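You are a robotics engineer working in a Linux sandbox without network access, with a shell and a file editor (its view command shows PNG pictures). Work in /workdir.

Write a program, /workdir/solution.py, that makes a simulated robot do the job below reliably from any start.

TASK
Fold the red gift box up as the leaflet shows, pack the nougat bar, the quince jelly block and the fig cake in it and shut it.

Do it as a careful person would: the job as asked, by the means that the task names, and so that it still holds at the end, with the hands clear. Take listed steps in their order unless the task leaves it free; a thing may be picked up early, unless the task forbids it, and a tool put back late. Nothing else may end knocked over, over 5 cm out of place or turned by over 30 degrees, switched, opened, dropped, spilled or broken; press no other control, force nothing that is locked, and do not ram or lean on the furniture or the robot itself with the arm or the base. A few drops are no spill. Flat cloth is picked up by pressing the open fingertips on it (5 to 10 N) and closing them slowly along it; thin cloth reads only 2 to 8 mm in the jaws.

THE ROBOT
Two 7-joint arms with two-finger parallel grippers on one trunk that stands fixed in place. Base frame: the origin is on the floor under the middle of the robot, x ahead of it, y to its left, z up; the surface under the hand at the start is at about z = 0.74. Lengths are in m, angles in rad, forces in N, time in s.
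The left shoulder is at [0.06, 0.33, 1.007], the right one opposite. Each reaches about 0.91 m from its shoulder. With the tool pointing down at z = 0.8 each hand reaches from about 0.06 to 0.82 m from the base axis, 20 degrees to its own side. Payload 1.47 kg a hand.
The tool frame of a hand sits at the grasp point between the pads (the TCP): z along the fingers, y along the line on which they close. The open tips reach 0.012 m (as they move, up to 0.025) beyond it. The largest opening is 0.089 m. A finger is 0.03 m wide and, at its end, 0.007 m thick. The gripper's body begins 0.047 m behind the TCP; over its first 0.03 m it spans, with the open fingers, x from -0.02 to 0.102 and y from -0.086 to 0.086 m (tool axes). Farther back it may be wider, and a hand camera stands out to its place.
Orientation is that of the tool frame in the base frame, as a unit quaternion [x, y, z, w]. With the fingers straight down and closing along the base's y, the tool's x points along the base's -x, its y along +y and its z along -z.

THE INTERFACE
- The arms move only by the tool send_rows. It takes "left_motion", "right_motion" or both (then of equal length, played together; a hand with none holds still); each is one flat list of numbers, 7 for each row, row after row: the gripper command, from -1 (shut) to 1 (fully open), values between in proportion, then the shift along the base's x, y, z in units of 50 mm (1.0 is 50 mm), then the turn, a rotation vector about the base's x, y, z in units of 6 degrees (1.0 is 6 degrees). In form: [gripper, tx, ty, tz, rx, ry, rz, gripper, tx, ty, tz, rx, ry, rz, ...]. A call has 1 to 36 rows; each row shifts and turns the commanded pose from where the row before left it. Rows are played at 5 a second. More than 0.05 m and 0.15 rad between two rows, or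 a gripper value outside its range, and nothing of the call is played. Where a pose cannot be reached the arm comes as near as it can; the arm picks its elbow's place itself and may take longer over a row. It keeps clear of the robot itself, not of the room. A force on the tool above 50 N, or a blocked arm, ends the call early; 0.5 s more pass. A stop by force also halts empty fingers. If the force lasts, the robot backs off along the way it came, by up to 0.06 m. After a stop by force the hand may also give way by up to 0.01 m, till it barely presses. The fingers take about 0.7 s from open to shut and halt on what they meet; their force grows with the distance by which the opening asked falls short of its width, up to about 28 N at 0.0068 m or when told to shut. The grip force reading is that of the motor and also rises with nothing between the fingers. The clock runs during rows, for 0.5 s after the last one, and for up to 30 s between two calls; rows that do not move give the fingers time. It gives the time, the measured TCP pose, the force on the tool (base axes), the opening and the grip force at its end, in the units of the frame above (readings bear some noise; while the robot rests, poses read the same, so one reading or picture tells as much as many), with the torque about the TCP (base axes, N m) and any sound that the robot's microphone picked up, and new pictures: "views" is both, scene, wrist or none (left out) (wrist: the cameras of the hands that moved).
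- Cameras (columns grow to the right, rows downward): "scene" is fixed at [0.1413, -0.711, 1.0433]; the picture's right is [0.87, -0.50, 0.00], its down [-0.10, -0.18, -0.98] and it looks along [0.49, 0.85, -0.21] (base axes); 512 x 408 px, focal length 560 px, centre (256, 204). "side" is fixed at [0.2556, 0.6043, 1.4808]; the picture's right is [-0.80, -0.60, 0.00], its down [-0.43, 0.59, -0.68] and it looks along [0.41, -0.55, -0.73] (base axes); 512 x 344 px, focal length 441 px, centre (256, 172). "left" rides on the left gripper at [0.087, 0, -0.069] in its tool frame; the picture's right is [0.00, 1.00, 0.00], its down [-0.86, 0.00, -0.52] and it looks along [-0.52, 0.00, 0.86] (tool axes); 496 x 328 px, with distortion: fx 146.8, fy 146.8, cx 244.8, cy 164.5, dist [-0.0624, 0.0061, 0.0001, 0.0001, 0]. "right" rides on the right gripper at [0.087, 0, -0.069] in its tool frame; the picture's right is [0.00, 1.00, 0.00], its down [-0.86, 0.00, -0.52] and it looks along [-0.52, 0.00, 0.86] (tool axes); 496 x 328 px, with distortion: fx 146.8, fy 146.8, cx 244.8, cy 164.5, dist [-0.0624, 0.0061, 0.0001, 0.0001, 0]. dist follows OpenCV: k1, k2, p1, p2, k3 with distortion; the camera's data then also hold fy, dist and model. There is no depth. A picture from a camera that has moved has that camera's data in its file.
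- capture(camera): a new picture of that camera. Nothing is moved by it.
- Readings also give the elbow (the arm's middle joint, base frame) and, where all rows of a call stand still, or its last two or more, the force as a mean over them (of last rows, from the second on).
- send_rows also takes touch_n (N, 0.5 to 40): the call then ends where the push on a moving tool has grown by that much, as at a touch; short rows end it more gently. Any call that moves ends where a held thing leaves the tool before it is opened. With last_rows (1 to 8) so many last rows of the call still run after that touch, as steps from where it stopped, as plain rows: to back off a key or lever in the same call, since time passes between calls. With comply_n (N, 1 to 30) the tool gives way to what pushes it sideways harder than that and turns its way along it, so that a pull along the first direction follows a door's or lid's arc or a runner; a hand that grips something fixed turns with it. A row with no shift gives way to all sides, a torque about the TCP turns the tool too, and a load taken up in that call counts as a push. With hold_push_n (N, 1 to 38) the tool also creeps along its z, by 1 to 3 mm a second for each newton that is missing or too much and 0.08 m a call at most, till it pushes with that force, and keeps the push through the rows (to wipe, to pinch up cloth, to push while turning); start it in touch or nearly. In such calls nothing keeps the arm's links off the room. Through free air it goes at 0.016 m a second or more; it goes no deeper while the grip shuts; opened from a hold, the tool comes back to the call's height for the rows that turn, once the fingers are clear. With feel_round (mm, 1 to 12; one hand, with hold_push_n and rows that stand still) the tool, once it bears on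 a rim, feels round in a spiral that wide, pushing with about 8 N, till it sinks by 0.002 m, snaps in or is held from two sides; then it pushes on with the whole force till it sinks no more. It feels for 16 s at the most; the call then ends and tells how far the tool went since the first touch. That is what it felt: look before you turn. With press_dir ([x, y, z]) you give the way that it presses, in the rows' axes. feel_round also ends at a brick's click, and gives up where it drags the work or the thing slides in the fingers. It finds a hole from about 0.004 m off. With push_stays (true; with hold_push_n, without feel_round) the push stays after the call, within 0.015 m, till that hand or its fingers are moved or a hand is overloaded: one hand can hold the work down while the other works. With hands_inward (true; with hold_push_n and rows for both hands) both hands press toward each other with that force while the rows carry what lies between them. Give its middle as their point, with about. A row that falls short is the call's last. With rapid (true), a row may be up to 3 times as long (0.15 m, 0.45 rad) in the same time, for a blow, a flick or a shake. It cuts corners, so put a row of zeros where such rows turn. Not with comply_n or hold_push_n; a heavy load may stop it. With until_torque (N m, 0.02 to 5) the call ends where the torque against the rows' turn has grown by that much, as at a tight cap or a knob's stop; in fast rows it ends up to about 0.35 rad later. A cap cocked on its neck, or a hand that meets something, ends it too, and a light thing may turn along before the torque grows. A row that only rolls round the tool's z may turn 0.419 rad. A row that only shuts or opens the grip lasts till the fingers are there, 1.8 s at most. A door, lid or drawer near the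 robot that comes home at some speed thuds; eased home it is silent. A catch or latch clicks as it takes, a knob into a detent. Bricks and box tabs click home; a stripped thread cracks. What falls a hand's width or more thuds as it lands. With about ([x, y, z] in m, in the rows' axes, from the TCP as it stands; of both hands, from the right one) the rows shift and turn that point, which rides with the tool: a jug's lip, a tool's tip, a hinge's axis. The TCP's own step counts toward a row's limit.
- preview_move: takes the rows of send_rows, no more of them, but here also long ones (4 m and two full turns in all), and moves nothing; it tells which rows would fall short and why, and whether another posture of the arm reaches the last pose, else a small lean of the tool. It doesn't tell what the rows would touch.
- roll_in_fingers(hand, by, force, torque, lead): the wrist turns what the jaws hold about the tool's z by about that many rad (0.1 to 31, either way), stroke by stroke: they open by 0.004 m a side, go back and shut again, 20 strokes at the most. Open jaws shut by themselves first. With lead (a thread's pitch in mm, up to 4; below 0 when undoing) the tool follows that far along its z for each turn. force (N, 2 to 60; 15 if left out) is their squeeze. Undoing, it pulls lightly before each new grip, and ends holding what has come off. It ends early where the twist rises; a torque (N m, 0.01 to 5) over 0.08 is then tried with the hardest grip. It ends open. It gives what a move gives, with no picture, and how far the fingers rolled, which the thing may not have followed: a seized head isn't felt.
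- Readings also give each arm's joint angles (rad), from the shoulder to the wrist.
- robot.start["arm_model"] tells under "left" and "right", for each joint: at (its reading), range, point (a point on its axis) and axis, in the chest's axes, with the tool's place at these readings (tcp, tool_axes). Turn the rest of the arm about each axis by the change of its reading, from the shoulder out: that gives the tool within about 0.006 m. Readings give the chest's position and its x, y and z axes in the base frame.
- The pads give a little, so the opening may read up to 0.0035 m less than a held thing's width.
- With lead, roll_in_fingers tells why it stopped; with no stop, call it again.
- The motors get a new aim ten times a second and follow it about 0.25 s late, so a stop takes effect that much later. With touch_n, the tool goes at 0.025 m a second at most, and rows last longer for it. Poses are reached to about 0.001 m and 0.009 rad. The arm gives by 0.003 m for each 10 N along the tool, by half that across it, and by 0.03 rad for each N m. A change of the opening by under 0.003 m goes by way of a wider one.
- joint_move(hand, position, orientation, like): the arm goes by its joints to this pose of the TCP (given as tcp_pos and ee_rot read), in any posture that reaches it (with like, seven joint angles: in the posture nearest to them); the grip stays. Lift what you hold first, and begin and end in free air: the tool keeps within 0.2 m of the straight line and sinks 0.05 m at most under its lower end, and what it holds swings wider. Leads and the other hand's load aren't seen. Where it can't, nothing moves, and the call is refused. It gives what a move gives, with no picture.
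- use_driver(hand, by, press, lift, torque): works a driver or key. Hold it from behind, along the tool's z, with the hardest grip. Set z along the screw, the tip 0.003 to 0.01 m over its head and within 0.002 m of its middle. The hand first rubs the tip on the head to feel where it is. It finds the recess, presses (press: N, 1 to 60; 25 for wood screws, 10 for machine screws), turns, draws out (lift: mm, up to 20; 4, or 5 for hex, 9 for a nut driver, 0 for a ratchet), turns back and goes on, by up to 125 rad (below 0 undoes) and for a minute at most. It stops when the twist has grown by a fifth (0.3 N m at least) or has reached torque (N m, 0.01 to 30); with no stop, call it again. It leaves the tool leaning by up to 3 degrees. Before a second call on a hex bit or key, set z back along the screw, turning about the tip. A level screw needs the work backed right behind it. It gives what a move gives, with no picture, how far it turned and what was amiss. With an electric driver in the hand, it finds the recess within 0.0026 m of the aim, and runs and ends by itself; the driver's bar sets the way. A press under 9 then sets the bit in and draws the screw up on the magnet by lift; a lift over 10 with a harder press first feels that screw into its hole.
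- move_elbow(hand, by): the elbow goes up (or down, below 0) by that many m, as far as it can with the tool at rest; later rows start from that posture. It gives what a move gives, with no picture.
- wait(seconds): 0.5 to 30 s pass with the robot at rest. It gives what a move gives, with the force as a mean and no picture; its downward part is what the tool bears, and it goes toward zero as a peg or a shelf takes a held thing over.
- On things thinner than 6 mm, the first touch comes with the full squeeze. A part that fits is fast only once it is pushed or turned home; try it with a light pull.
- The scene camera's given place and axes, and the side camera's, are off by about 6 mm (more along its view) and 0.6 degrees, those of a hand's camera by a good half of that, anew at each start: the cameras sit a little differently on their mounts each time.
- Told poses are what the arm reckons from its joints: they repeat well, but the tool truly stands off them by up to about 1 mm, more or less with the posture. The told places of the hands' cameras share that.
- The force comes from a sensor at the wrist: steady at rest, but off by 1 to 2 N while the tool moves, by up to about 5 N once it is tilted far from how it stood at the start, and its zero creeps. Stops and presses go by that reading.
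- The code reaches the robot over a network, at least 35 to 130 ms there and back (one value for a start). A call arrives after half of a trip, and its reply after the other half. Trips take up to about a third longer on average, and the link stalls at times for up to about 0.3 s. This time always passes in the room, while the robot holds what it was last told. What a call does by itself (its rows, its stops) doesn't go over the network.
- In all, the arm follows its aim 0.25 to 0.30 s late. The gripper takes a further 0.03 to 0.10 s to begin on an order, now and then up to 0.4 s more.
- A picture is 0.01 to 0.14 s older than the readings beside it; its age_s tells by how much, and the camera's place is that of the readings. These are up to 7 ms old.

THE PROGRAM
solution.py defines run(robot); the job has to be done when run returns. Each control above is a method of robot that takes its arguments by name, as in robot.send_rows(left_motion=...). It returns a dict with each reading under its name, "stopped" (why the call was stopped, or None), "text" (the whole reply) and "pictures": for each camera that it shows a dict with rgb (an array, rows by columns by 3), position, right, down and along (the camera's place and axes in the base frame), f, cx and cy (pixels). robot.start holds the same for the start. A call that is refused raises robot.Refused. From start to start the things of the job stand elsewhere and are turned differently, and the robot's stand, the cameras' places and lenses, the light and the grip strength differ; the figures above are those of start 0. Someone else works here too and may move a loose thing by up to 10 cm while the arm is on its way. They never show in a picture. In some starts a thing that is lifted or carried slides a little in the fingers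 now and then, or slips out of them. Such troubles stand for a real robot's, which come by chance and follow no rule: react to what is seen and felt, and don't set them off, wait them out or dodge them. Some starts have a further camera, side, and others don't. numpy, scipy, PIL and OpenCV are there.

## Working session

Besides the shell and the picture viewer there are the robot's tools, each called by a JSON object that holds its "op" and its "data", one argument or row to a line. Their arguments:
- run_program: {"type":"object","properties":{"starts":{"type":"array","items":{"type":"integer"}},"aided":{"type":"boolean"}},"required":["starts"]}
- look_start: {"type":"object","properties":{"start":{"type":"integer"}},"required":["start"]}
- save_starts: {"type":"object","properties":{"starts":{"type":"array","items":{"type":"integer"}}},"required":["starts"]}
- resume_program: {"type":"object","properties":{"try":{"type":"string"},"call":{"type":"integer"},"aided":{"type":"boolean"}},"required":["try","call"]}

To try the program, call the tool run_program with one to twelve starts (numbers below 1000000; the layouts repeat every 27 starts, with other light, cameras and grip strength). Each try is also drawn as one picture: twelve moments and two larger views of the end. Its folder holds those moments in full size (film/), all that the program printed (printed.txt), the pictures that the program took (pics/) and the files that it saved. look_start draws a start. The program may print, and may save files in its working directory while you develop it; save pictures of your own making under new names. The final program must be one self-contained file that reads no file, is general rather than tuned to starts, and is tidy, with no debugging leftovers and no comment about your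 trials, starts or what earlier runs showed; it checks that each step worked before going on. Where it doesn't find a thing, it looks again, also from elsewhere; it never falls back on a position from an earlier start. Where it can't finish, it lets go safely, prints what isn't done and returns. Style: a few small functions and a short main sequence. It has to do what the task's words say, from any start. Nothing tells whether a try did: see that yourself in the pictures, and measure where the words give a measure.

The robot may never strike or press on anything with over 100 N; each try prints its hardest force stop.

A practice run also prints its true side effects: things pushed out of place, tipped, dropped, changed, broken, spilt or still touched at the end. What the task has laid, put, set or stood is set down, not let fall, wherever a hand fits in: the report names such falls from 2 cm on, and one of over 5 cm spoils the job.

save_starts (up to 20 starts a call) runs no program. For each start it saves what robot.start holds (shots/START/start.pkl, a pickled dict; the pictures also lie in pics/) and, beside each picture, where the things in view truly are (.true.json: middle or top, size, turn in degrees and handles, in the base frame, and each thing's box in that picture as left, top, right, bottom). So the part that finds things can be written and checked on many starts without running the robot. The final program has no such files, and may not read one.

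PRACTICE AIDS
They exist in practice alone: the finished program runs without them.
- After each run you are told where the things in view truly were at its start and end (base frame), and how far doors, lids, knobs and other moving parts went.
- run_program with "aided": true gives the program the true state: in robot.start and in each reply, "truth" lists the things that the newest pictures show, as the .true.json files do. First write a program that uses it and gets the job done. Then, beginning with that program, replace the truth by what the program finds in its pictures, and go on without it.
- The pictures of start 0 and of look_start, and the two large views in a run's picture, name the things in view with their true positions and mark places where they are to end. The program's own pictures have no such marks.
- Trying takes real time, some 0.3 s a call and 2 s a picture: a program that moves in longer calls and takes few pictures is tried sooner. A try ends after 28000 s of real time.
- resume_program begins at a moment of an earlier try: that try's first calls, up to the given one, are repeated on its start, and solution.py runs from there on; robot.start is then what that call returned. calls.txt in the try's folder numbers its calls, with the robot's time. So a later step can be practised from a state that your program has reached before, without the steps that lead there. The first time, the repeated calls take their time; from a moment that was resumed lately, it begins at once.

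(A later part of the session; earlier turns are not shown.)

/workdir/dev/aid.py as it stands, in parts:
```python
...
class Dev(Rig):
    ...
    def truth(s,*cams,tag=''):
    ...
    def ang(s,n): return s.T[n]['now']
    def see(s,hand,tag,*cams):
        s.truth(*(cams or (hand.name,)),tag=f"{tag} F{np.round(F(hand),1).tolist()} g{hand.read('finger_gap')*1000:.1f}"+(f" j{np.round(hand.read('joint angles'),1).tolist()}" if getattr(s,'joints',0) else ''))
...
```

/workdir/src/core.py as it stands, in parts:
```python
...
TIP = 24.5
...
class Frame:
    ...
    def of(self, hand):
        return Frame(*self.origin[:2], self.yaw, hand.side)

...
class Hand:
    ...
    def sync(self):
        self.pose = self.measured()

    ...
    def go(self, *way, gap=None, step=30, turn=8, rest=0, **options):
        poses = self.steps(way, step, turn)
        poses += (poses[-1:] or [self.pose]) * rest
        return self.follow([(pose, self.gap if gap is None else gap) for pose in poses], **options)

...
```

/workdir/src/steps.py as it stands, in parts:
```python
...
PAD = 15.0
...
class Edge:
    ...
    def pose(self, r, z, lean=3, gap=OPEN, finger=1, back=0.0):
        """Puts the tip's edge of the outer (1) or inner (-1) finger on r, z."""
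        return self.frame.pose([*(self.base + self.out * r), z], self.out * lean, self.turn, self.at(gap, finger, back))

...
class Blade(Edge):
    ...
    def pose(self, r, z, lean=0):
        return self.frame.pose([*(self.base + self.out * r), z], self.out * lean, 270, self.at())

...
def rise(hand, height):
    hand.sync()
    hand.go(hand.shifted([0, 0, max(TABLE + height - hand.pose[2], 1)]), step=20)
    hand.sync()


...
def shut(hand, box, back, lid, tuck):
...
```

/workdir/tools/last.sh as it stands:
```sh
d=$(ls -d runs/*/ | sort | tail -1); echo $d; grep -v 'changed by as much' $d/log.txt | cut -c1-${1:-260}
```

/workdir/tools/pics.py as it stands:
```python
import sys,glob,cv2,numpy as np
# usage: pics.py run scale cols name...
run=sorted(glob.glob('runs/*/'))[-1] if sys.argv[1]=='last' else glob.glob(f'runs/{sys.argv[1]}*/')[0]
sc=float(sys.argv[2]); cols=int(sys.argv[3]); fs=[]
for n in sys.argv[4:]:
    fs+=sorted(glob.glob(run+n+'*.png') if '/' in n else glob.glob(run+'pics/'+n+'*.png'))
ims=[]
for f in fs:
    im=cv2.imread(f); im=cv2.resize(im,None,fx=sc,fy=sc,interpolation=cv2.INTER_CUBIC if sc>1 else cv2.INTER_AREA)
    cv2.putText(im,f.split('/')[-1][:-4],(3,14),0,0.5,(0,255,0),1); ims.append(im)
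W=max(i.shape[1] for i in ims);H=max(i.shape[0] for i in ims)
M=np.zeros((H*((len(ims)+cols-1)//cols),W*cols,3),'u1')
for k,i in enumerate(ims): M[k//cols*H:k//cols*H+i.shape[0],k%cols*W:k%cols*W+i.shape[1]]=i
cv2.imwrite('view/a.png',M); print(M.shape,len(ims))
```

```bash
cd /workdir; sh tools/last.sh; tail -1 runs/042*/calls.txt
```

```text
runs/042_start9/
   [4]  back=84 front=86 lbe=89 lfe=89 lid=7 lin=94 lout=90 ltop=85 rtop=94 tuck=16 box=(494, 82, 741, -84, 0)
True [-6.3, 4.5, 27.3]
   [10]  lbe=91 lfe=91 lin=86 ltop=94 box=(495, 82, 741, -84, 0)
   [16] (0, 10, 20, 30, 40) F[1.8, -2.5, -0.5] g0.0 lid=14 rbe=89 rin=86 rout=90 rwing=31 box=(495, 82, 741, -85, 0)
   [19] (50, 60, 70) F[1.4, -1.8, -0.3] g0.0 rfe=89 rwing=70 box=(495, 81, 742, -85, 0)
   [22] 70 F[1.3, -0.4, -1.2] g0.0 lid=16 rwing=46 box=(495, 81, 741, -85, 0)
   [26] in F[0.7, -6.8, 2.4] g37.5 lid=12 rtop=93 rwing=100 box=(496, 81, 743, -84, 1)
  STOP 27 stopped in row 7 (right hand): the held thing left the tool; the commanded pose is now the measured  [-2.0, 1.9, 26.1] [-0.1, -0.3, 0.0]
   [30] pinch F[0.9, -2.4, -0.5] g12.3 lid=4 rwing=162 box=(500, 83, 742, -82, 0)
   [35]  back=91 lid=6 rwing=97 box=(500, 83, 741, -82, 0)
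True [-8.4, -8.0, 27.7] [-0.6, 0.7, 1.1, 2.1, -0.2, 0.5, -2.8]
   [44]  lfe=90 lin=85 rbe=91 rfe=91 rin=85 rtop=94 box=(499, 85, 741, -81, 0)
   [49] (0, 10, 20, 30, 40) F[2.5, 1.0, 0.5] g0.0 lid=14 lwing=38 box=(499, 86, 741, -81, 0)
   [52] (50, 60, 70) F[1.0, 1.6, 0.1] g0.0 lid=12 lwing=72
   [55] 70 F[1.2, 1.8, 0.8] g0.0 lid=18 lwing=57
   [59] in F[0.4, 2.7, 0.2] g37.2 lid=12 lwing=111 box=(499, 87, 742, -81, 1)
   [62] pinch F[1.5, 2.3, 0.4] g12.9 lid=10 lwing=168 box=(499, 87, 742, -81, 0)
   [67]  lid=9 lwing=101 box=(500, 87, 741, -80, 0)
425 646.6 s capture
```

```bash
cd /workdir
cat > solution.py <<'E'
import sys; sys.path.insert(0,'/workdir/dev')
from aid import *
from steps import *
def run(robot):
    r=Dev(robot); L=r.left; R=r.right; r.joints=1
    L.pose[5]=276; L.sync(); R.pose[5]=186; R.sync()
    box=r.truth('scene','side','left','right'); f=box.of(L)
    L.go(f.pose([200,20,200],(30,0),250))
    for tag in shut(L,box,r.ang('back'),r.ang('lid'),r.ang('tuck')): r.see(L,tag,'scene','side')
    L.go(f.pose([160,-20,170],(40,0),90),f.pose([20,-25,140],(20,0),90),gap=0)
    for z in(100,85,72,66,63):
        L.go(f.pose([20,-25,z],(20,0),90,(-PAD,0,TIP)),step=4); r.see(L,z,'scene','side')
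    rise(L,170); r.truth('scene','side','left'); rise(R,170); robot.wait(seconds=20); r.truth('scene','side','left','right')
E
```

```text
(no output)
```

{"op": "resume_program", "data": {
  "try": "042_start9",
  "call": 425,
  "aided": true
}}

```text
start 9: the program ran to its end; ended at 712 s after 56 calls; force stops 0; side effects: gift box flap is still touched; picture: runs/043_start9/film.png
truly, at the start (base frame, m): red gift box middle [0.486, 0.082, 0.741], turned -84.0 degrees; nougat bar middle [0.393, -0.123, 0.748], turned 56.0 degrees; red gift box inside top [0.49, 0.082, 0.743], turned -84.0 degrees; quince jelly block middle [0.729, -0.168, 0.748], turned -45.0 degrees; fig cake middle [0.667, 0.328, 0.748], turned -143.0 degrees; cross head middle [0.525, 0.445, 0.753], turned 135.0 degrees; red gift box left inner wall middle [0.466, 0.265, 0.741], turned to -0.0 degrees (shut 90.0, open 0.0); red gift box left wall top middle [0.469, 0.231, 0.741], turned to -0.0 degrees (shut 90.0, open 0.0); red gift box left back ear middle [0.551, 0.19, 0.741], turned to 0.0 degrees (shut 90.0, open 0.0); red gift box left outer wall middle [0.473, 0.196, 0.741], turned to -0.0 degrees (shut 90.0, open 0.0); red gift box left lid wing middle [0.628, 0.193, 0.741], turned to 0.0 degrees (shut 90.0, open 0.0); cross head middle [0.605, 0.51, 0.753], turned 110.0 degrees; bell cover middle [0.695, 0.44, 0.752], turned 90.0 degrees; finial nut middle [0.5, 0.53, 0.756], turned 90.0 degrees; red gift box right front ear middle [0.421, -0.026, 0.741], turned to -0.0 degrees (shut 90.0, open 0.0); red gift box left front ear middle [0.399, 0.173, 0.741], turned to -0.0 degrees (shut 90.0, open 0.0)
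truly, at the end (base frame, m): red gift box middle [0.617, 0.06, 0.855], turned -82.0 degrees; nougat bar middle [0.393, -0.123, 0.748], turned 56.0 degrees; quince jelly block middle [0.729, -0.168, 0.748], turned -45.0 degrees; fig cake middle [0.667, 0.328, 0.748], turned -143.0 degrees; red gift box tuck flap middle [0.472, 0.093, 0.849], turned to 46.9 degrees (shut 90.0, open 0.0); red gift box left lid wing middle [0.526, 0.067, 0.921], turned to 99.5 degrees (shut 90.0, open 0.0); red gift box lid middle [0.514, 0.042, 0.855], turned to 30.1 degrees (shut 90.0, open 0.0); red gift box left wall top middle [0.553, 0.071, 0.933], turned to 93.7 degrees (shut 90.0, open 0.0); red gift box back wall middle [0.583, 0.016, 0.859], turned to 90.9 degrees (shut 90.0, open 0.0); red gift box left inner wall middle [0.583, 0.069, 0.93], turned to 85.7 degrees (shut 90.0, open 0.0); red gift box left outer wall middle [0.584, 0.07, 0.937], turned to 89.6 degrees (shut 90.0, open 0.0); red gift box front wall middle [0.587, 0.109, 0.849], turned to 86.9 degrees (shut 90.0, open 0.0); red gift box right lid wing middle [0.528, 0.053, 0.784], turned to 96.4 degrees (shut 90.0, open 0.0); red gift box right wall top middle [0.555, 0.054, 0.774], turned to 93.8 degrees (shut 90.0, open 0.0); red gift box right inner wall middle [0.586, 0.054, 0.778], turned to 85.5 degrees (shut 90.0, open 0.0); red gift box right outer wall middle [0.586, 0.053, 0.771], turned to 89.6 degrees (shut 90.0, open 0.0)
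truly, parts that move: red gift box left inner wall turns from 90 (shut) to 0 (open) degrees: -0 at the start, -0 to 93.9 on the way, 85.7 at the end; red gift box left wall top turns from 90 (shut) to 0 (open) degrees: -0 at the start, -0 to 94.9 on the way, 93.7 at the end; red gift box left back ear turns from 90 (shut) to 0 (open) degrees: 0 at the start, 0 to 90.8 on the way, 89.4 at the end; red gift box left outer wall turns from 90 (shut) to 0 (open) degrees: -0 at the start, -0 to 90.5 on the way, 89.6 at the end; red gift box left lid wing turns from 90 (shut) to 0 (open) degrees: 0 at the start, 0 to 168.1 on the way, 99.5 at the end; red gift box right front ear turns from 90 (shut) to 0 (open) degrees: -0 at the start, -0 to 91.3 on the way, 89.9 at the end; red gift box left front ear turns from 90 (shut) to 0 (open) degrees: -0 at the start, -0 to 90.8 on the way, 89.7 at the end; red gift box lid turns from 90 (shut) to 0 (open) degrees: 7.1 at the start, 3.9 to 63.8 on the way, 30.1 at the end
```

```bash
cd /workdir; sh tools/last.sh; tail -1 runs/043*/calls.txt
```

```text
runs/043_start9/
   [4]  back=91 front=86 lid=9 ltop=94 lwing=101 rbe=91 rfe=91 rin=85 rout=90 rtop=94 rwing=97 tuck=16 box=(500, 87, 741, -80, 0)
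   [10] gripped F[0.7, -0.6, 0.4] g2.7 j[1.8, -1.0, -1.9, 2.4, 0.9, 0.8, 0.2] box=(500, 88, 741, -80, 0)
   [13] [86. 10. 60.] F[-2.3, 1.1, 2.0] g3.3 j[1.8, -1.2, -1.9, 2.4, 0.8, 0.7, -0.4] back=89 lid=7 tuck=60 box=(500, 88, 741, -81, 0)
   [16] [ 87.  18. 106.] F[-5.4, -6.3, -3.2] g3.9 j[1.7, -1.4, -1.9, 2.4, 0.5, 0.6, -1.1] lid=38 lin=86 lout=90 rtop=95 tuck=83 box=(513, 89, 745, -86, 2)
   [19] [ 87.  45. 106.] F[0.4, -6.1, -3.8] g3.9 j[1.6, -1.5, -1.9, 2.5, 0.3, 0.5, -1.6] lid=64 lwing=102 rfe=90 rin=84 box=(512, 94, 751, -85, 6)
   [22] [ 87.  56. 106.] F[-1.6, -0.7, 0.3] g4.5 j[1.6, -1.5, -2.0, 2.5, 0.2, 0.5, -1.7] rfe=89 rtop=96 rwing=99 tuck=84 box=(513, 95, 754, -85, 8)
   [25] [ 87.  64. 104.] F[-0.2, 7.7, 8.8] g5.1 j[1.6, -1.6, -2.0, 2.5, 0.2, 0.5, -1.8] front=87 lwing=101 rwing=97 box=(516, 94, 754, -86, 11)
  STOP 27 stopped in row 8 (left hand): the held thing left the tool; the commanded pose is now the measured o [0.5, -0.1, 0.0] [-0.1, 0.4, -0.8]
   [30] left F[0.1, -0.6, 0.0] g8.7 j[1.4, -1.5, -2.0, 2.5, 0.1, 0.7, -1.9] lid=36 lwing=100 rtop=95 tuck=52 box=(583, 170, 793, -85, 66)
   [34] 100 F[-2.9, 5.1, 26.3] g6.0 j[2.2, -0.2, -1.8, 2.4, 0.2, 0.5, -1.1] back=91 lid=38 rin=85 rtop=94 rwing=96 tuck=46 box=(628, 73, 842, -15, 104)
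   [37] 85 F[-4.0, 5.1, 38.3] g7.5 j[2.3, -0.2, -1.8, 2.4, 0.2, 0.5, -1.1] box=(629, 73, 841, -17, 103)
   [40] 72 F[2.4, 1.9, 31.7] g10.8 j[2.4, -0.2, -1.9, 2.4, 0.1, 0.4, -1.1] box=(628, 73, 842, -17, 104)
   [43] 66 F[2.8, 1.7, 31.4] g10.8 j[2.4, -0.3, -1.9, 2.4, 0.1, 0.4, -1.1] box=(628, 73, 842, -16, 104)
   [46] 63 F[2.9, 0.9, 31.7] g11.1 j[2.4, -0.3, -2.0, 2.4, 0.1, 0.4, -1.1] box=(627, 73, 844, -15, 104)
   [50]  lid=30 rin=86 tuck=47 box=(616, 60, 855, -82, 91)
   [55]  rfe=90 box=(617, 60, 855, -82, 91)
481 711.9 s capture
```

```bash
cd /workdir; f=$(ls runs/043*/pics | grep png | sed 's/.png//' | sed -n '9,16p' | tr '\n' ' '); echo $f; python tools/pics.py last 0.9 4 $f
```

```text
486_side 488_scene 489_side 491_scene 492_side 494_scene 495_side 497_scene
(734, 1844, 3) 8
```

View /workdir/view/a.png

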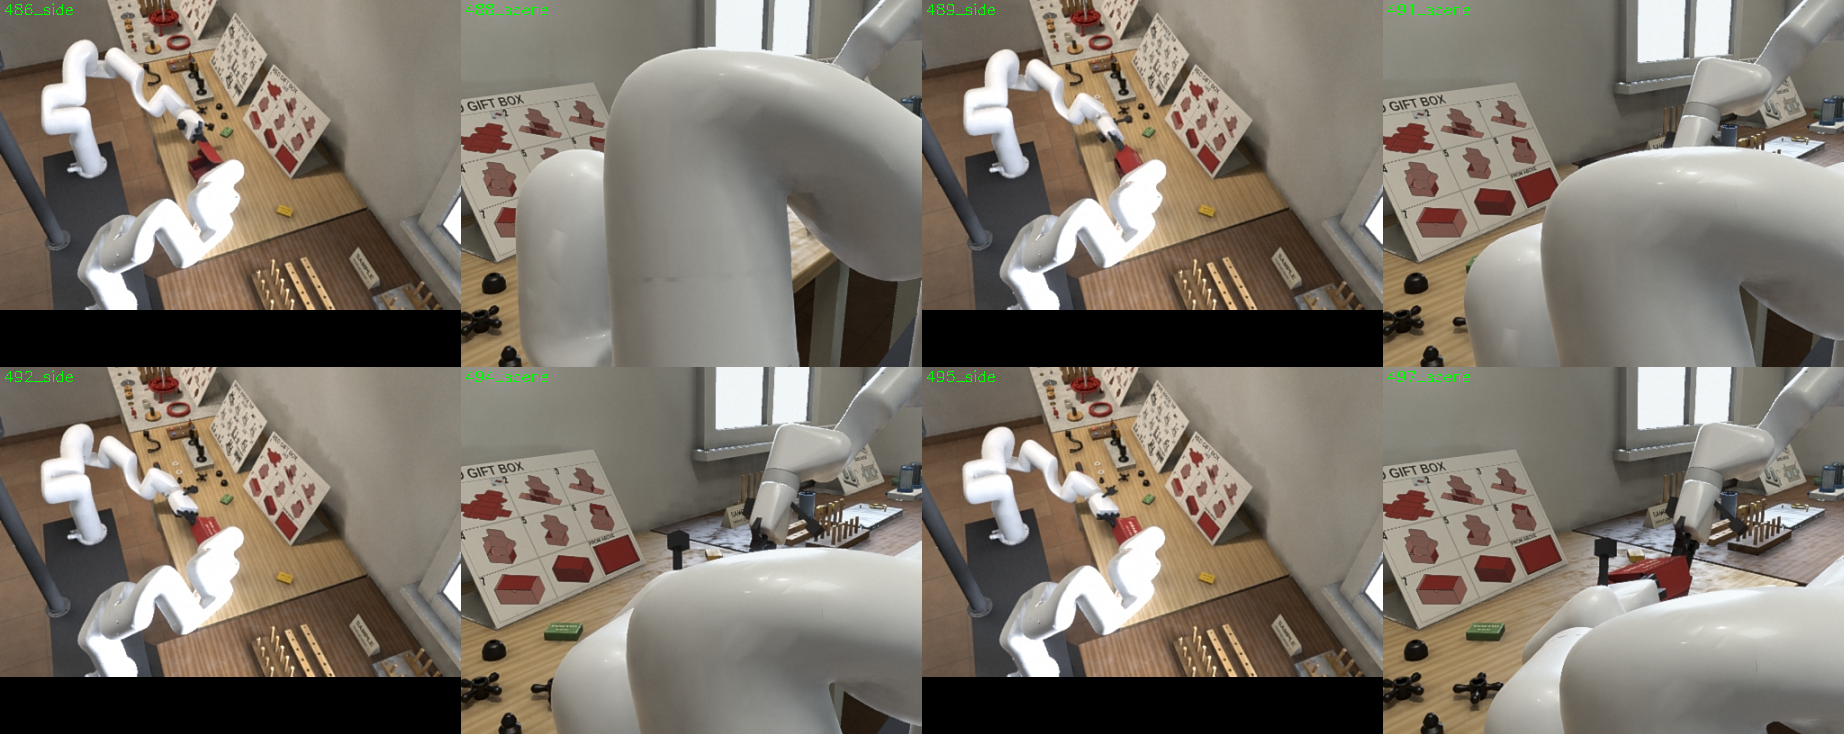

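```bash
cd /workdir; ls; cat src/core.py; cat src/steps.py
```

```text
dev
pics
runs
shots
solution.py
src
start0
tools
view
import re

import numpy as np
from scipy.spatial.transform import Rotation as Rot

TABLE = 740.0
CARD = 3.0
TIP = 24.5
OPEN = 88.9
POSTURE = [0.7, -0.3, -0.3, 2.1, -0.1, 1.3, -2.6]


def sd(a):
    return np.sin(np.radians(a))


def cd(a):
    return np.cos(np.radians(a))


def spin(a):
    return np.array([[cd(a), -sd(a)], [sd(a), cd(a)]])


def wrap(a, period=360):
    return (a + period / 2) % period - period / 2


def attitude(pose):
    """A pose is TCP x, y, z, the hand's lean along x and y, and the camera's bearing."""
    lx, ly, bearing = pose[3:]
    return Rot.from_rotvec([-ly, lx, 0], degrees=True) * Rot.from_euler('xz', [180, bearing], degrees=True)


def tip_reach(gap):
    """How far the fingertips stand out beyond the TCP at this opening."""
    return TIP - 54.4 + np.sqrt(55 ** 2 - (gap / 2 - 8.2) ** 2)


class Frame:
    """A place on the table; with side -1 its x axis is mirrored, so that +x is the left hand's side."""

    def __init__(self, x, y, yaw, side=1):
        self.origin, self.yaw, self.side = np.array([x, y, TABLE]), yaw, side
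        self.axes = np.eye(3)
        self.axes[:2, :2] = spin(yaw) * [side, 1]

    def of(self, hand):
        return Frame(*self.origin[:2], self.yaw, hand.side)

    def point(self, q):
        return self.origin + np.asarray(q, float) @ self.axes.T

    def local(self, p):
        return (p - self.origin) @ self.axes

    def pose(self, q, lean=(0, 0), turn=0, at=(0, 0, TIP)):
        """The pose that puts the tool's point `at` on q; turn swings the camera from the front inward."""
        pose = np.r_[0, 0, 0, self.axes[:2, :2] @ lean, self.yaw + 270 - self.side * turn]
        pose[:3] = self.point(q) - attitude(pose).apply(np.multiply(at, [1, self.side, 1]))
        return pose


class Hand:
    def __init__(self, rig, name, side):
        self.rig, self.name, self.side, self.loaded = rig, name, side, False
        self.gap = self.read('finger_gap') * 1000
        self.pose = np.r_[0, 0, 0, 0, 0, 180 - side * 150]
        self.sync()

    def read(self, key):
        return np.array(self.rig.reply[f'{self.name}_{key}'])

    def measured(self):
        rot = Rot.from_quat(self.read('ee_rot'))
        up = -rot.apply([0, 0, 1])
        lean = up[:2] / max(np.hypot(*up[:2]), 1e-9) * np.degrees(np.arccos(np.clip(up[2], -1, 1)))
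        x = (Rot.from_rotvec([lean[1], -lean[0], 0], degrees=True) * rot).apply([1, 0, 0])
        bearing = self.pose[5] + wrap(np.degrees(np.arctan2(x[1], x[0])) - self.pose[5])
        return np.r_[self.read('tcp_pos') * 1000, lean, bearing]

    def sync(self):
        self.pose = self.measured()

    def where(self, frame, at=(0, 0, TIP)):
        pose = self.measured()
        return frame.local(pose[:3] + attitude(pose).apply(np.multiply(at, [1, frame.side, 1])))

    def steps(self, way, step, turn):
        poses = [self.pose]
        for pose in way:
            d = pose - poses[-1]
            n = max(np.linalg.norm(d[:3]) / step, (np.hypot(*d[3:5]) + abs(d[5])) / turn, 1e-3)
            poses += list(np.linspace(poses[-1], pose, int(np.ceil(n - 1e-6)) + 1)[1:])
        return poses[1:]

    def rows(self, stages):
        poses = [self.pose] + [pose for pose, _ in stages]
        return [[np.clip(2 * gap / OPEN - 1, -1, 1), *((b - a)[:3] / 50),
                 *((attitude(b) * attitude(a).inv()).as_rotvec(degrees=True) / 6)]
                for a, (b, gap) in zip(poses, stages)]

    def follow(self, stages, **options):
        """Plays one row for each pair of pose and opening; False if the robot stopped on the way."""
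        while stages:
            self.gap = stages[:36][-1][1]
            if self.rig.send({self.name + '_motion': self.rows(stages[:36])}, **options):
                self.pose, stages = stages[:36][-1][0], stages[36:]
                continue
            self.sync()
            slip = re.search(r'row (\d+).*left the tool', self.rig.reply['stopped'])
            if not slip or self.loaded:
                return False
            (pose, gap), *stages = stages[int(slip[1]) - 1:]
            stages = [(p, gap) for p in self.steps([pose], 15, 5)] + stages
        if 'hold_push_n' in options:
            self.sync()
        return True

    def go(self, *way, gap=None, step=30, turn=8, rest=0, **options):
        poses = self.steps(way, step, turn)
        poses += (poses[-1:] or [self.pose]) * rest
        return self.follow([(pose, self.gap if gap is None else gap) for pose in poses], **options)

    def fly(self, *way, **options):
        """Moves through free air and takes out what the arm is left short."""
        done = self.go(*way, **options)
        self.sync()
        if done and np.linalg.norm((self.pose - way[-1])[:3]) > 0.5:
            done = self.go(way[-1])
        return done

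    def touch(self, pose, force=2, step=1.0):
        """Creeps toward the pose; True if something was met."""
        return not self.go(pose, touch_n=force, step=step)

    def shifted(self, d):
        return self.pose + np.r_[d, 0, 0, 0]


class Rig:
    def __init__(self, robot):
        self.robot, self.reply = robot, robot.start
        self.left, self.right = Hand(self, 'left', -1), Hand(self, 'right', 1)
        self.left.other, self.right.other = self.right, self.left
        self.hands = self.left, self.right

    def send(self, motions, **options):
        flat = {k: [float(v) for row in rows for v in row] for k, rows in motions.items()}
        self.reply = self.robot.send_rows(**flat, **options)
        return not self.reply['stopped']

    def picture(self, camera):
        return self.robot.capture(camera=camera)['pictures'][camera]
from core import *

PAD = 15.0
FINGER = 5.0
HALF_X, HALF_Y = 83.25, 46.5
WALL = 62.5
OUT, BACK, FRONT = np.array([1, 0]), np.array([0, 1]), np.array([0, -1])


class Edge:
    """The upright plane across a crease: r runs outward along `out` from the box's middle, z up."""
    gap = OPEN

    def __init__(self, hand, box, out, along=0.0):
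        self.hand, self.frame, self.out = hand, box.of(hand), out
        self.base = np.abs(out[::-1]) * along
        self.turn = 0 if out[0] else 270
        self.sign = 1 if out[1] < 0 else -1

    def at(self, gap, finger=1, back=0.0):
        return 0, self.sign * finger * (gap / 2 + back), tip_reach(gap)

    def pose(self, r, z, lean=3, gap=OPEN, finger=1, back=0.0):
        """Puts the tip's edge of the outer (1) or inner (-1) finger on r, z."""
        return self.frame.pose([*(self.base + self.out * r), z], self.out * lean, self.turn, self.at(gap, finger, back))

    def where(self, gap=OPEN, finger=1):
        q = self.hand.where(self.frame, self.at(gap, finger))
        return np.array([q[:2] @ self.out, q[2]])

    def vector(self, r, z):
        return self.frame.axes @ [*(self.out * r), z]


class Blade(Edge):
    """The same plane, worked with the flat side of the shut fingers."""
    gap = 0

    def pose(self, r, z, lean=0):
        return self.frame.pose([*(self.base + self.out * r), z], self.out * lean, 270, self.at())

    def at(self, *_):
        return -PAD, 0, TIP


def rise(hand, height):
    hand.sync()
    hand.go(hand.shifted([0, 0, max(TABLE + height - hand.pose[2], 1)]), step=20)
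    hand.sync()


def hold(hand, box, spot, lean, turn=0, force=30):
    """Pins the card to the table with the shut fingertips."""
    frame = box.of(hand)
    down = attitude(frame.pose([0, 0, 0], lean, turn)).as_matrix()[2]
    low = CARD + PAD * abs(down[0]) + FINGER * abs(down[1])
    hand.fly(frame.pose([*spot, 130], lean, turn), frame.pose([*spot, low + 5], lean, turn), gap=0)
    if not hand.touch(frame.pose([*spot, low - 5], lean, turn), 3, 1.5):
        return False
    press = dict(hold_push_n=force, push_stays=True, press_dir=[0, 0, -1])
    hand.go(rest=4, **press)
    for _ in range(2):
        side = hand.read('wrist_force') * [1, 1, 0]
        if np.linalg.norm(side) > 3:
            hand.go(hand.shifted(side / 2.2), step=1.5, rest=1, **press)
    return hand.read('wrist_force')[2] > force / 2


def pry(edge, end, length, top, force=10):
    """Lifts a flat flap by friction on its rim, far enough that it stays off the table."""
    hand = edge.hand
    hand.fly(edge.pose(end + 7, 150), edge.pose(end + 7, 5), gap=edge.gap)
    hand.touch(edge.pose(end + 7, -2))
    z = edge.where()[1] + 0.3
    hand.go(edge.pose(end + 5, z))
    if not hand.touch(edge.pose(end - 7, z), 1.5):
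        return False

    def push(angle):
        return dict(hold_push_n=force, push_stays=True, press_dir=list(edge.vector(-cd(angle), -sd(angle))))

    hand.go(rest=4, **push(4))
    for a, b in (0, 12), (12, 30), (30, top):
        arc = [edge.vector(length * (cd(k) - cd(a)), length * (sd(k) - sd(a))) for k in np.linspace(a, b, 6)[1:]]
        hand.go(*map(hand.shifted, arc), **push((a + b) / 2))
    r, z = edge.where()
    hand.go(edge.pose(r + 14, z - 6), edge.pose(end + 8, z - 16), step=5)
    hand.sync()
    return True


def swing(edge, hinge, tip, angles, **options):
    """Swings a raised rim about the crease with the pad; tip is the rim's place at rest, from the crease."""
    radius, first = np.hypot(*tip), np.degrees(np.arctan2(tip[1], tip[0]))

    def pose(a):
        r = radius - np.interp(a, [first, first + 15, first + 40], [0, 4, 11])
        under = np.interp(a, [first, 50, 90], [tip[1] - 3, 7, 17])
        return edge.pose(hinge + r * cd(a), r * sd(a) - under)

    return edge.hand.go(*map(pose, angles), step=15, **options)


def wall_pose(edge, a, lean=3, gap=OPEN):
    """The outer fingertip on the outside of a long wall that stands at the angle a."""
    if a <= 90:
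        return edge.pose(HALF_Y + WALL * cd(a) + 1.5 * sd(a), max(3, WALL * sd(a) - 14.5), lean, gap)
    return edge.pose(HALF_Y + 48 * cd(a) + 1.5 * sd(a), 1.5 + 48 * sd(a) - 1.5 * cd(a), lean, gap)


def overfold(edge, lean, gap, most=154):
    """Presses a long wall far past upright and keeps it there, so that it springs back to upright."""
    hand = edge.hand
    hand.go(*[wall_pose(edge, a, lean, gap) for a in np.linspace(136, most, 4)], step=2)
    yield 'over'
    hand.rig.robot.wait(seconds=20)
    yield 'held'


def fold_front(edge):
    hand = edge.hand
    hand.fly(edge.pose(112, 3))
    hand.go(*[wall_pose(edge, a) for a in np.linspace(20, 132, 14)], step=10)
    yield from overfold(edge, 3, OPEN)
    hand.go(*[wall_pose(edge, a) for a in np.linspace(140, 76, 8)], step=10)
    hand.go(hand.shifted(edge.vector(10, 0)))
    rise(hand, 200)


def fold_back(edge, tuck=15):
    hand = edge.hand
    tip = np.array([152.5 + 56 * cd(tuck) + 1.5 * sd(tuck), 1.5 + 56 * sd(tuck) - 1.5 * cd(tuck)])
    hand.fly(edge.pose(262, 200), edge.pose(262, 3))
    swing(edge, HALF_Y, tip, np.linspace(np.degrees(np.arctan2(tip[1], tip[0])), 134, 26))
    yield 'swung'
    start = edge.where()
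    hand.go(edge.pose(*start, 35))
    hand.follow([(edge.pose(*start, 35, gap), gap) for gap in np.linspace(OPEN, 0, 10)])
    yield 'shut'
    hand.go(wall_pose(edge, 130, 30, 0), step=10)
    yield 'slid'
    yield from overfold(edge, 30, 0, 152)
    hand.go(wall_pose(edge, 130, 30, 0), edge.pose(*start, 35, 0), step=10)
    hand.go(*[edge.pose(HALF_Y + 185 * cd(a), 185 * sd(a), np.interp(a, [70, 135], [10, 35]), 0) for a in range(130, 59, -10)], step=15)
    rise(hand, 280)


EAR = [(-4, 14.5, 37), (6, 14.5, 37), (12, 8.5, 31), (16, 5.5, 28), (20, 4.5, 23), (23, 3, 19), (25, 3, 15.5), (25, 3, 12)]


def tuck_in(hand, box, hinge, face, height, lean=60, dwell=12):
    """Folds a side flap of a standing panel inward with one finger, then pinches it flat against the panel."""
    frame, (x, y), wide = box.of(hand), hinge, EAR[0][2]

    def on_flap(a, radius, clear):
        return np.array([x, y]) + radius * np.array([cd(a), -face * sd(a)]) + clear * np.array([sd(a), face * cd(a)])

    def low(a, clear=1.5):
        """Pushing low down keeps the panel from leaning over, which would jam the flap on the floor."""
        yaw = max(a - 35, 0) * (face > 0)
        return frame.pose([*on_flap(a, 34, clear), height - 24], spin(-yaw) @ (lean, 0), 90 + face * 25 + yaw, (-PAD, -face * FINGER, TIP))

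    def high(a, radius, gap):
        back = FINGER * np.interp(a, [60, 90], [1, 0])
        return frame.pose([*on_flap(a, radius, 1.5), height], (lean, 0), 90, (PAD, -face * (gap / 2 + back), tip_reach(gap)))

    def straddle(depth, outside, gap):
        return frame.pose([x - depth, y + face * outside, height], (lean, 0), 90, (PAD, face * gap / 2, tip_reach(gap)))

    start = low(0, 22)
    away = np.r_[frame.axes @ [70, 0, 30], 0, 0, 0]
    stages = [(straddle(*k), k[2]) for k in EAR]
    hand.fly(start + away + [0, 0, 80, 0, 0, 0], start + away, start, gap=0)
    for part in (0, 10, 20, 30, 40), (50, 60, 70 if face > 0 else 60):
        hand.go(*map(low, part), step=5)
        yield part
    hand.go(high(70, 24, 0), step=5)
    yield 70
    hand.follow([(high(70, 24, gap), gap) for gap in np.linspace(0, wide, 5)[1:]])
    hand.go(stages[0][0], stages[1][0], step=5)
    yield 'in'
    hand.follow(stages[1:])
    yield 'pinch'
    hand.rig.robot.wait(seconds=dwell)
    hand.follow([(straddle(depth, 3, gap), gap) for depth, _, gap in EAR[:1:-1]])
    hand.go(straddle(-25, 3, hand.gap), step=6)
    hand.go(hand.pose + away)


def raise_wall(blade):
    """Swings the side wall up against the ears and irons the narrow top flat, so that both its creases will fold."""
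    hand = blade.hand

    def arc(radius, a, lean=0, under=0):
        return blade.pose(HALF_X + radius * cd(a), radius * sd(a) - under, lean)

    hand.go(blade.pose(222, 4), blade.pose(210, 4), step=8)
    hand.go(*[arc(np.interp(a, [10, 40, 100], [127, 122, 112]), a, 0, np.interp(a, [10, 60, 100], [16, 12, 0]))
              for a in range(10, 101, 10)], step=8)
    yield 'raised'
    hand.go(arc(112, 70, 10), arc(112, 45, 25), arc(105, 35, 32), arc(79, 36, 32), step=15)
    yield 'released'
    hand.go(*[arc(79, a, (88 - a) * 0.6) for a in range(40, 89, 8)], step=5)
    yield 'up'
    for k in (78, 77), (72, 73), (67, 69), (66, 61):
        hand.go(blade.pose(*k), step=2)
        yield k
    hand.go(blade.pose(68, 75), blade.pose(110, 100), blade.pose(150, 120), blade.pose(160, 160), step=12)


DOWN = dict(press_dir=[0, 0, -1])


def clamp(hand, box, wide=56):
    """Takes the front wall between the pads and bears down on it; this also squares the box."""
    frame = box.of(hand)

    def pose(y, z):
        return frame.pose([26, y, z], (33, -3), 270)

    hand.fly(pose(-54, 130), pose(-54, 42), gap=wide)
    hand.follow([(pose(-48.5 - gap / 10, 42), gap) for gap in np.linspace(wide, 0, 9)])
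    hand.go(rest=2)
    hand.go(rest=4, hold_push_n=16, push_stays=True, **DOWN)
    return 1 < hand.read('finger_gap') * 1000 < 5


def unclamp(hand):
    hand.sync()
    hand.go(gap=30, rest=3)
    rise(hand, 170)


ROLL = [(150, 80, 60), (62, 76, 60), (38, 66, 60)]
CLINCH = [(39, 58, 56), (40, 52, 53), (42, 46, 49), (44.5, 41, 45), (47, 37, 41.5), (50, 34, 38), (53, 31, 34.5),
          (56, 28.5, 31), (59, 26.5, 27.5), (62, 25, 24), (65, 24, 20.5), (68, 24, 17.5), (71, 24, 14.5), (73, 24, 11.5)]


def roll_wall(hand, box):
    """Rolls the inner half of the side wall over the ears; the pads guide its tab while the palm presses it home."""
    frame = box.of(hand)

    def inner(x, z, gap):
        return frame.pose([x, 3, z], (0, -30), 0, (PAD, gap / 2, tip_reach(gap)))

    hand.fly(inner(170, 150, 60), inner(*ROLL[0]), gap=60)
    hand.go(*[inner(*k) for k in ROLL[1:]], step=5)
    yield 'level'
    hand.follow([(inner(*k), k[2]) for k in CLINCH])
    yield 'down'
    hand.go(inner(73.5, 10, 11.5), step=3)
    yield 'deep'
    hand.go(inner(80, 10, 0), gap=0, rest=1)
    yield 'pinched'
    for gap in 0, 8, 13:
        hand.go(gap=gap, rest=2)
        hand.go(rest=5, hold_push_n=22, push_stays=True, **DOWN)
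        yield f'pressed {gap} {hand.where(frame, (PAD, 4, tip_reach(8))).round(1)}'
    hand.go(inner(70, 12, 20), gap=20, rest=1)
    hand.go(inner(70, 100, 20), step=15)


def steady(hand, box, force=28):
    """Bears down on the top of the side wall with one fingertip, clear of the lid's way."""
    frame = box.of(hand)

    def pose(z):
        return frame.pose([81, -14, z], (30, 0), 0, (0, 10, tip_reach(20)))

    hand.fly(pose(110) + np.r_[frame.axes @ [30, 0, 0], 0, 0, 0], pose(72), gap=20)
    met = hand.touch(pose(60), 3, 1.5)
    hand.go(rest=5, hold_push_n=force, push_stays=True, **DOWN)
    return met


def tuck_pose(frame, back, lid, tuck, x=54):
    """The level hand with the side edge of the tuck flap between its pads."""
    a = np.cumsum([back - 90, lid, tuck])
    y, z = np.array([HALF_Y, 1.5]) + np.array([-sd(a), cd(a)]) @ [62.9, 89.6, 21]
    return frame.pose([x, y, z], (90, 0), 270 - a[2])


def shut(hand, box, back, lid, tuck):
    frame = box.of(hand)
    hand.fly(tuck_pose(frame, back, lid, tuck, 150), tuck_pose(frame, back, lid, tuck), gap=36)
    hand.go(gap=0, rest=3)
    yield 'gripped'
    way = np.array([(back, lid, tuck), (86, 10, 60), (87, 18, 106), (87, 45, 106), (87, 56, 106), (87, 64, 104)])
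    for a, b in zip(way, way[1:]):
        hand.go(*[tuck_pose(frame, *k) for k in np.linspace(a, b, 9)[1:]], turn=6)
        yield b
    hand.go(gap=10, rest=2)
    hand.go(tuck_pose(frame, *way[-1], 130), step=8)
    yield 'left'
```

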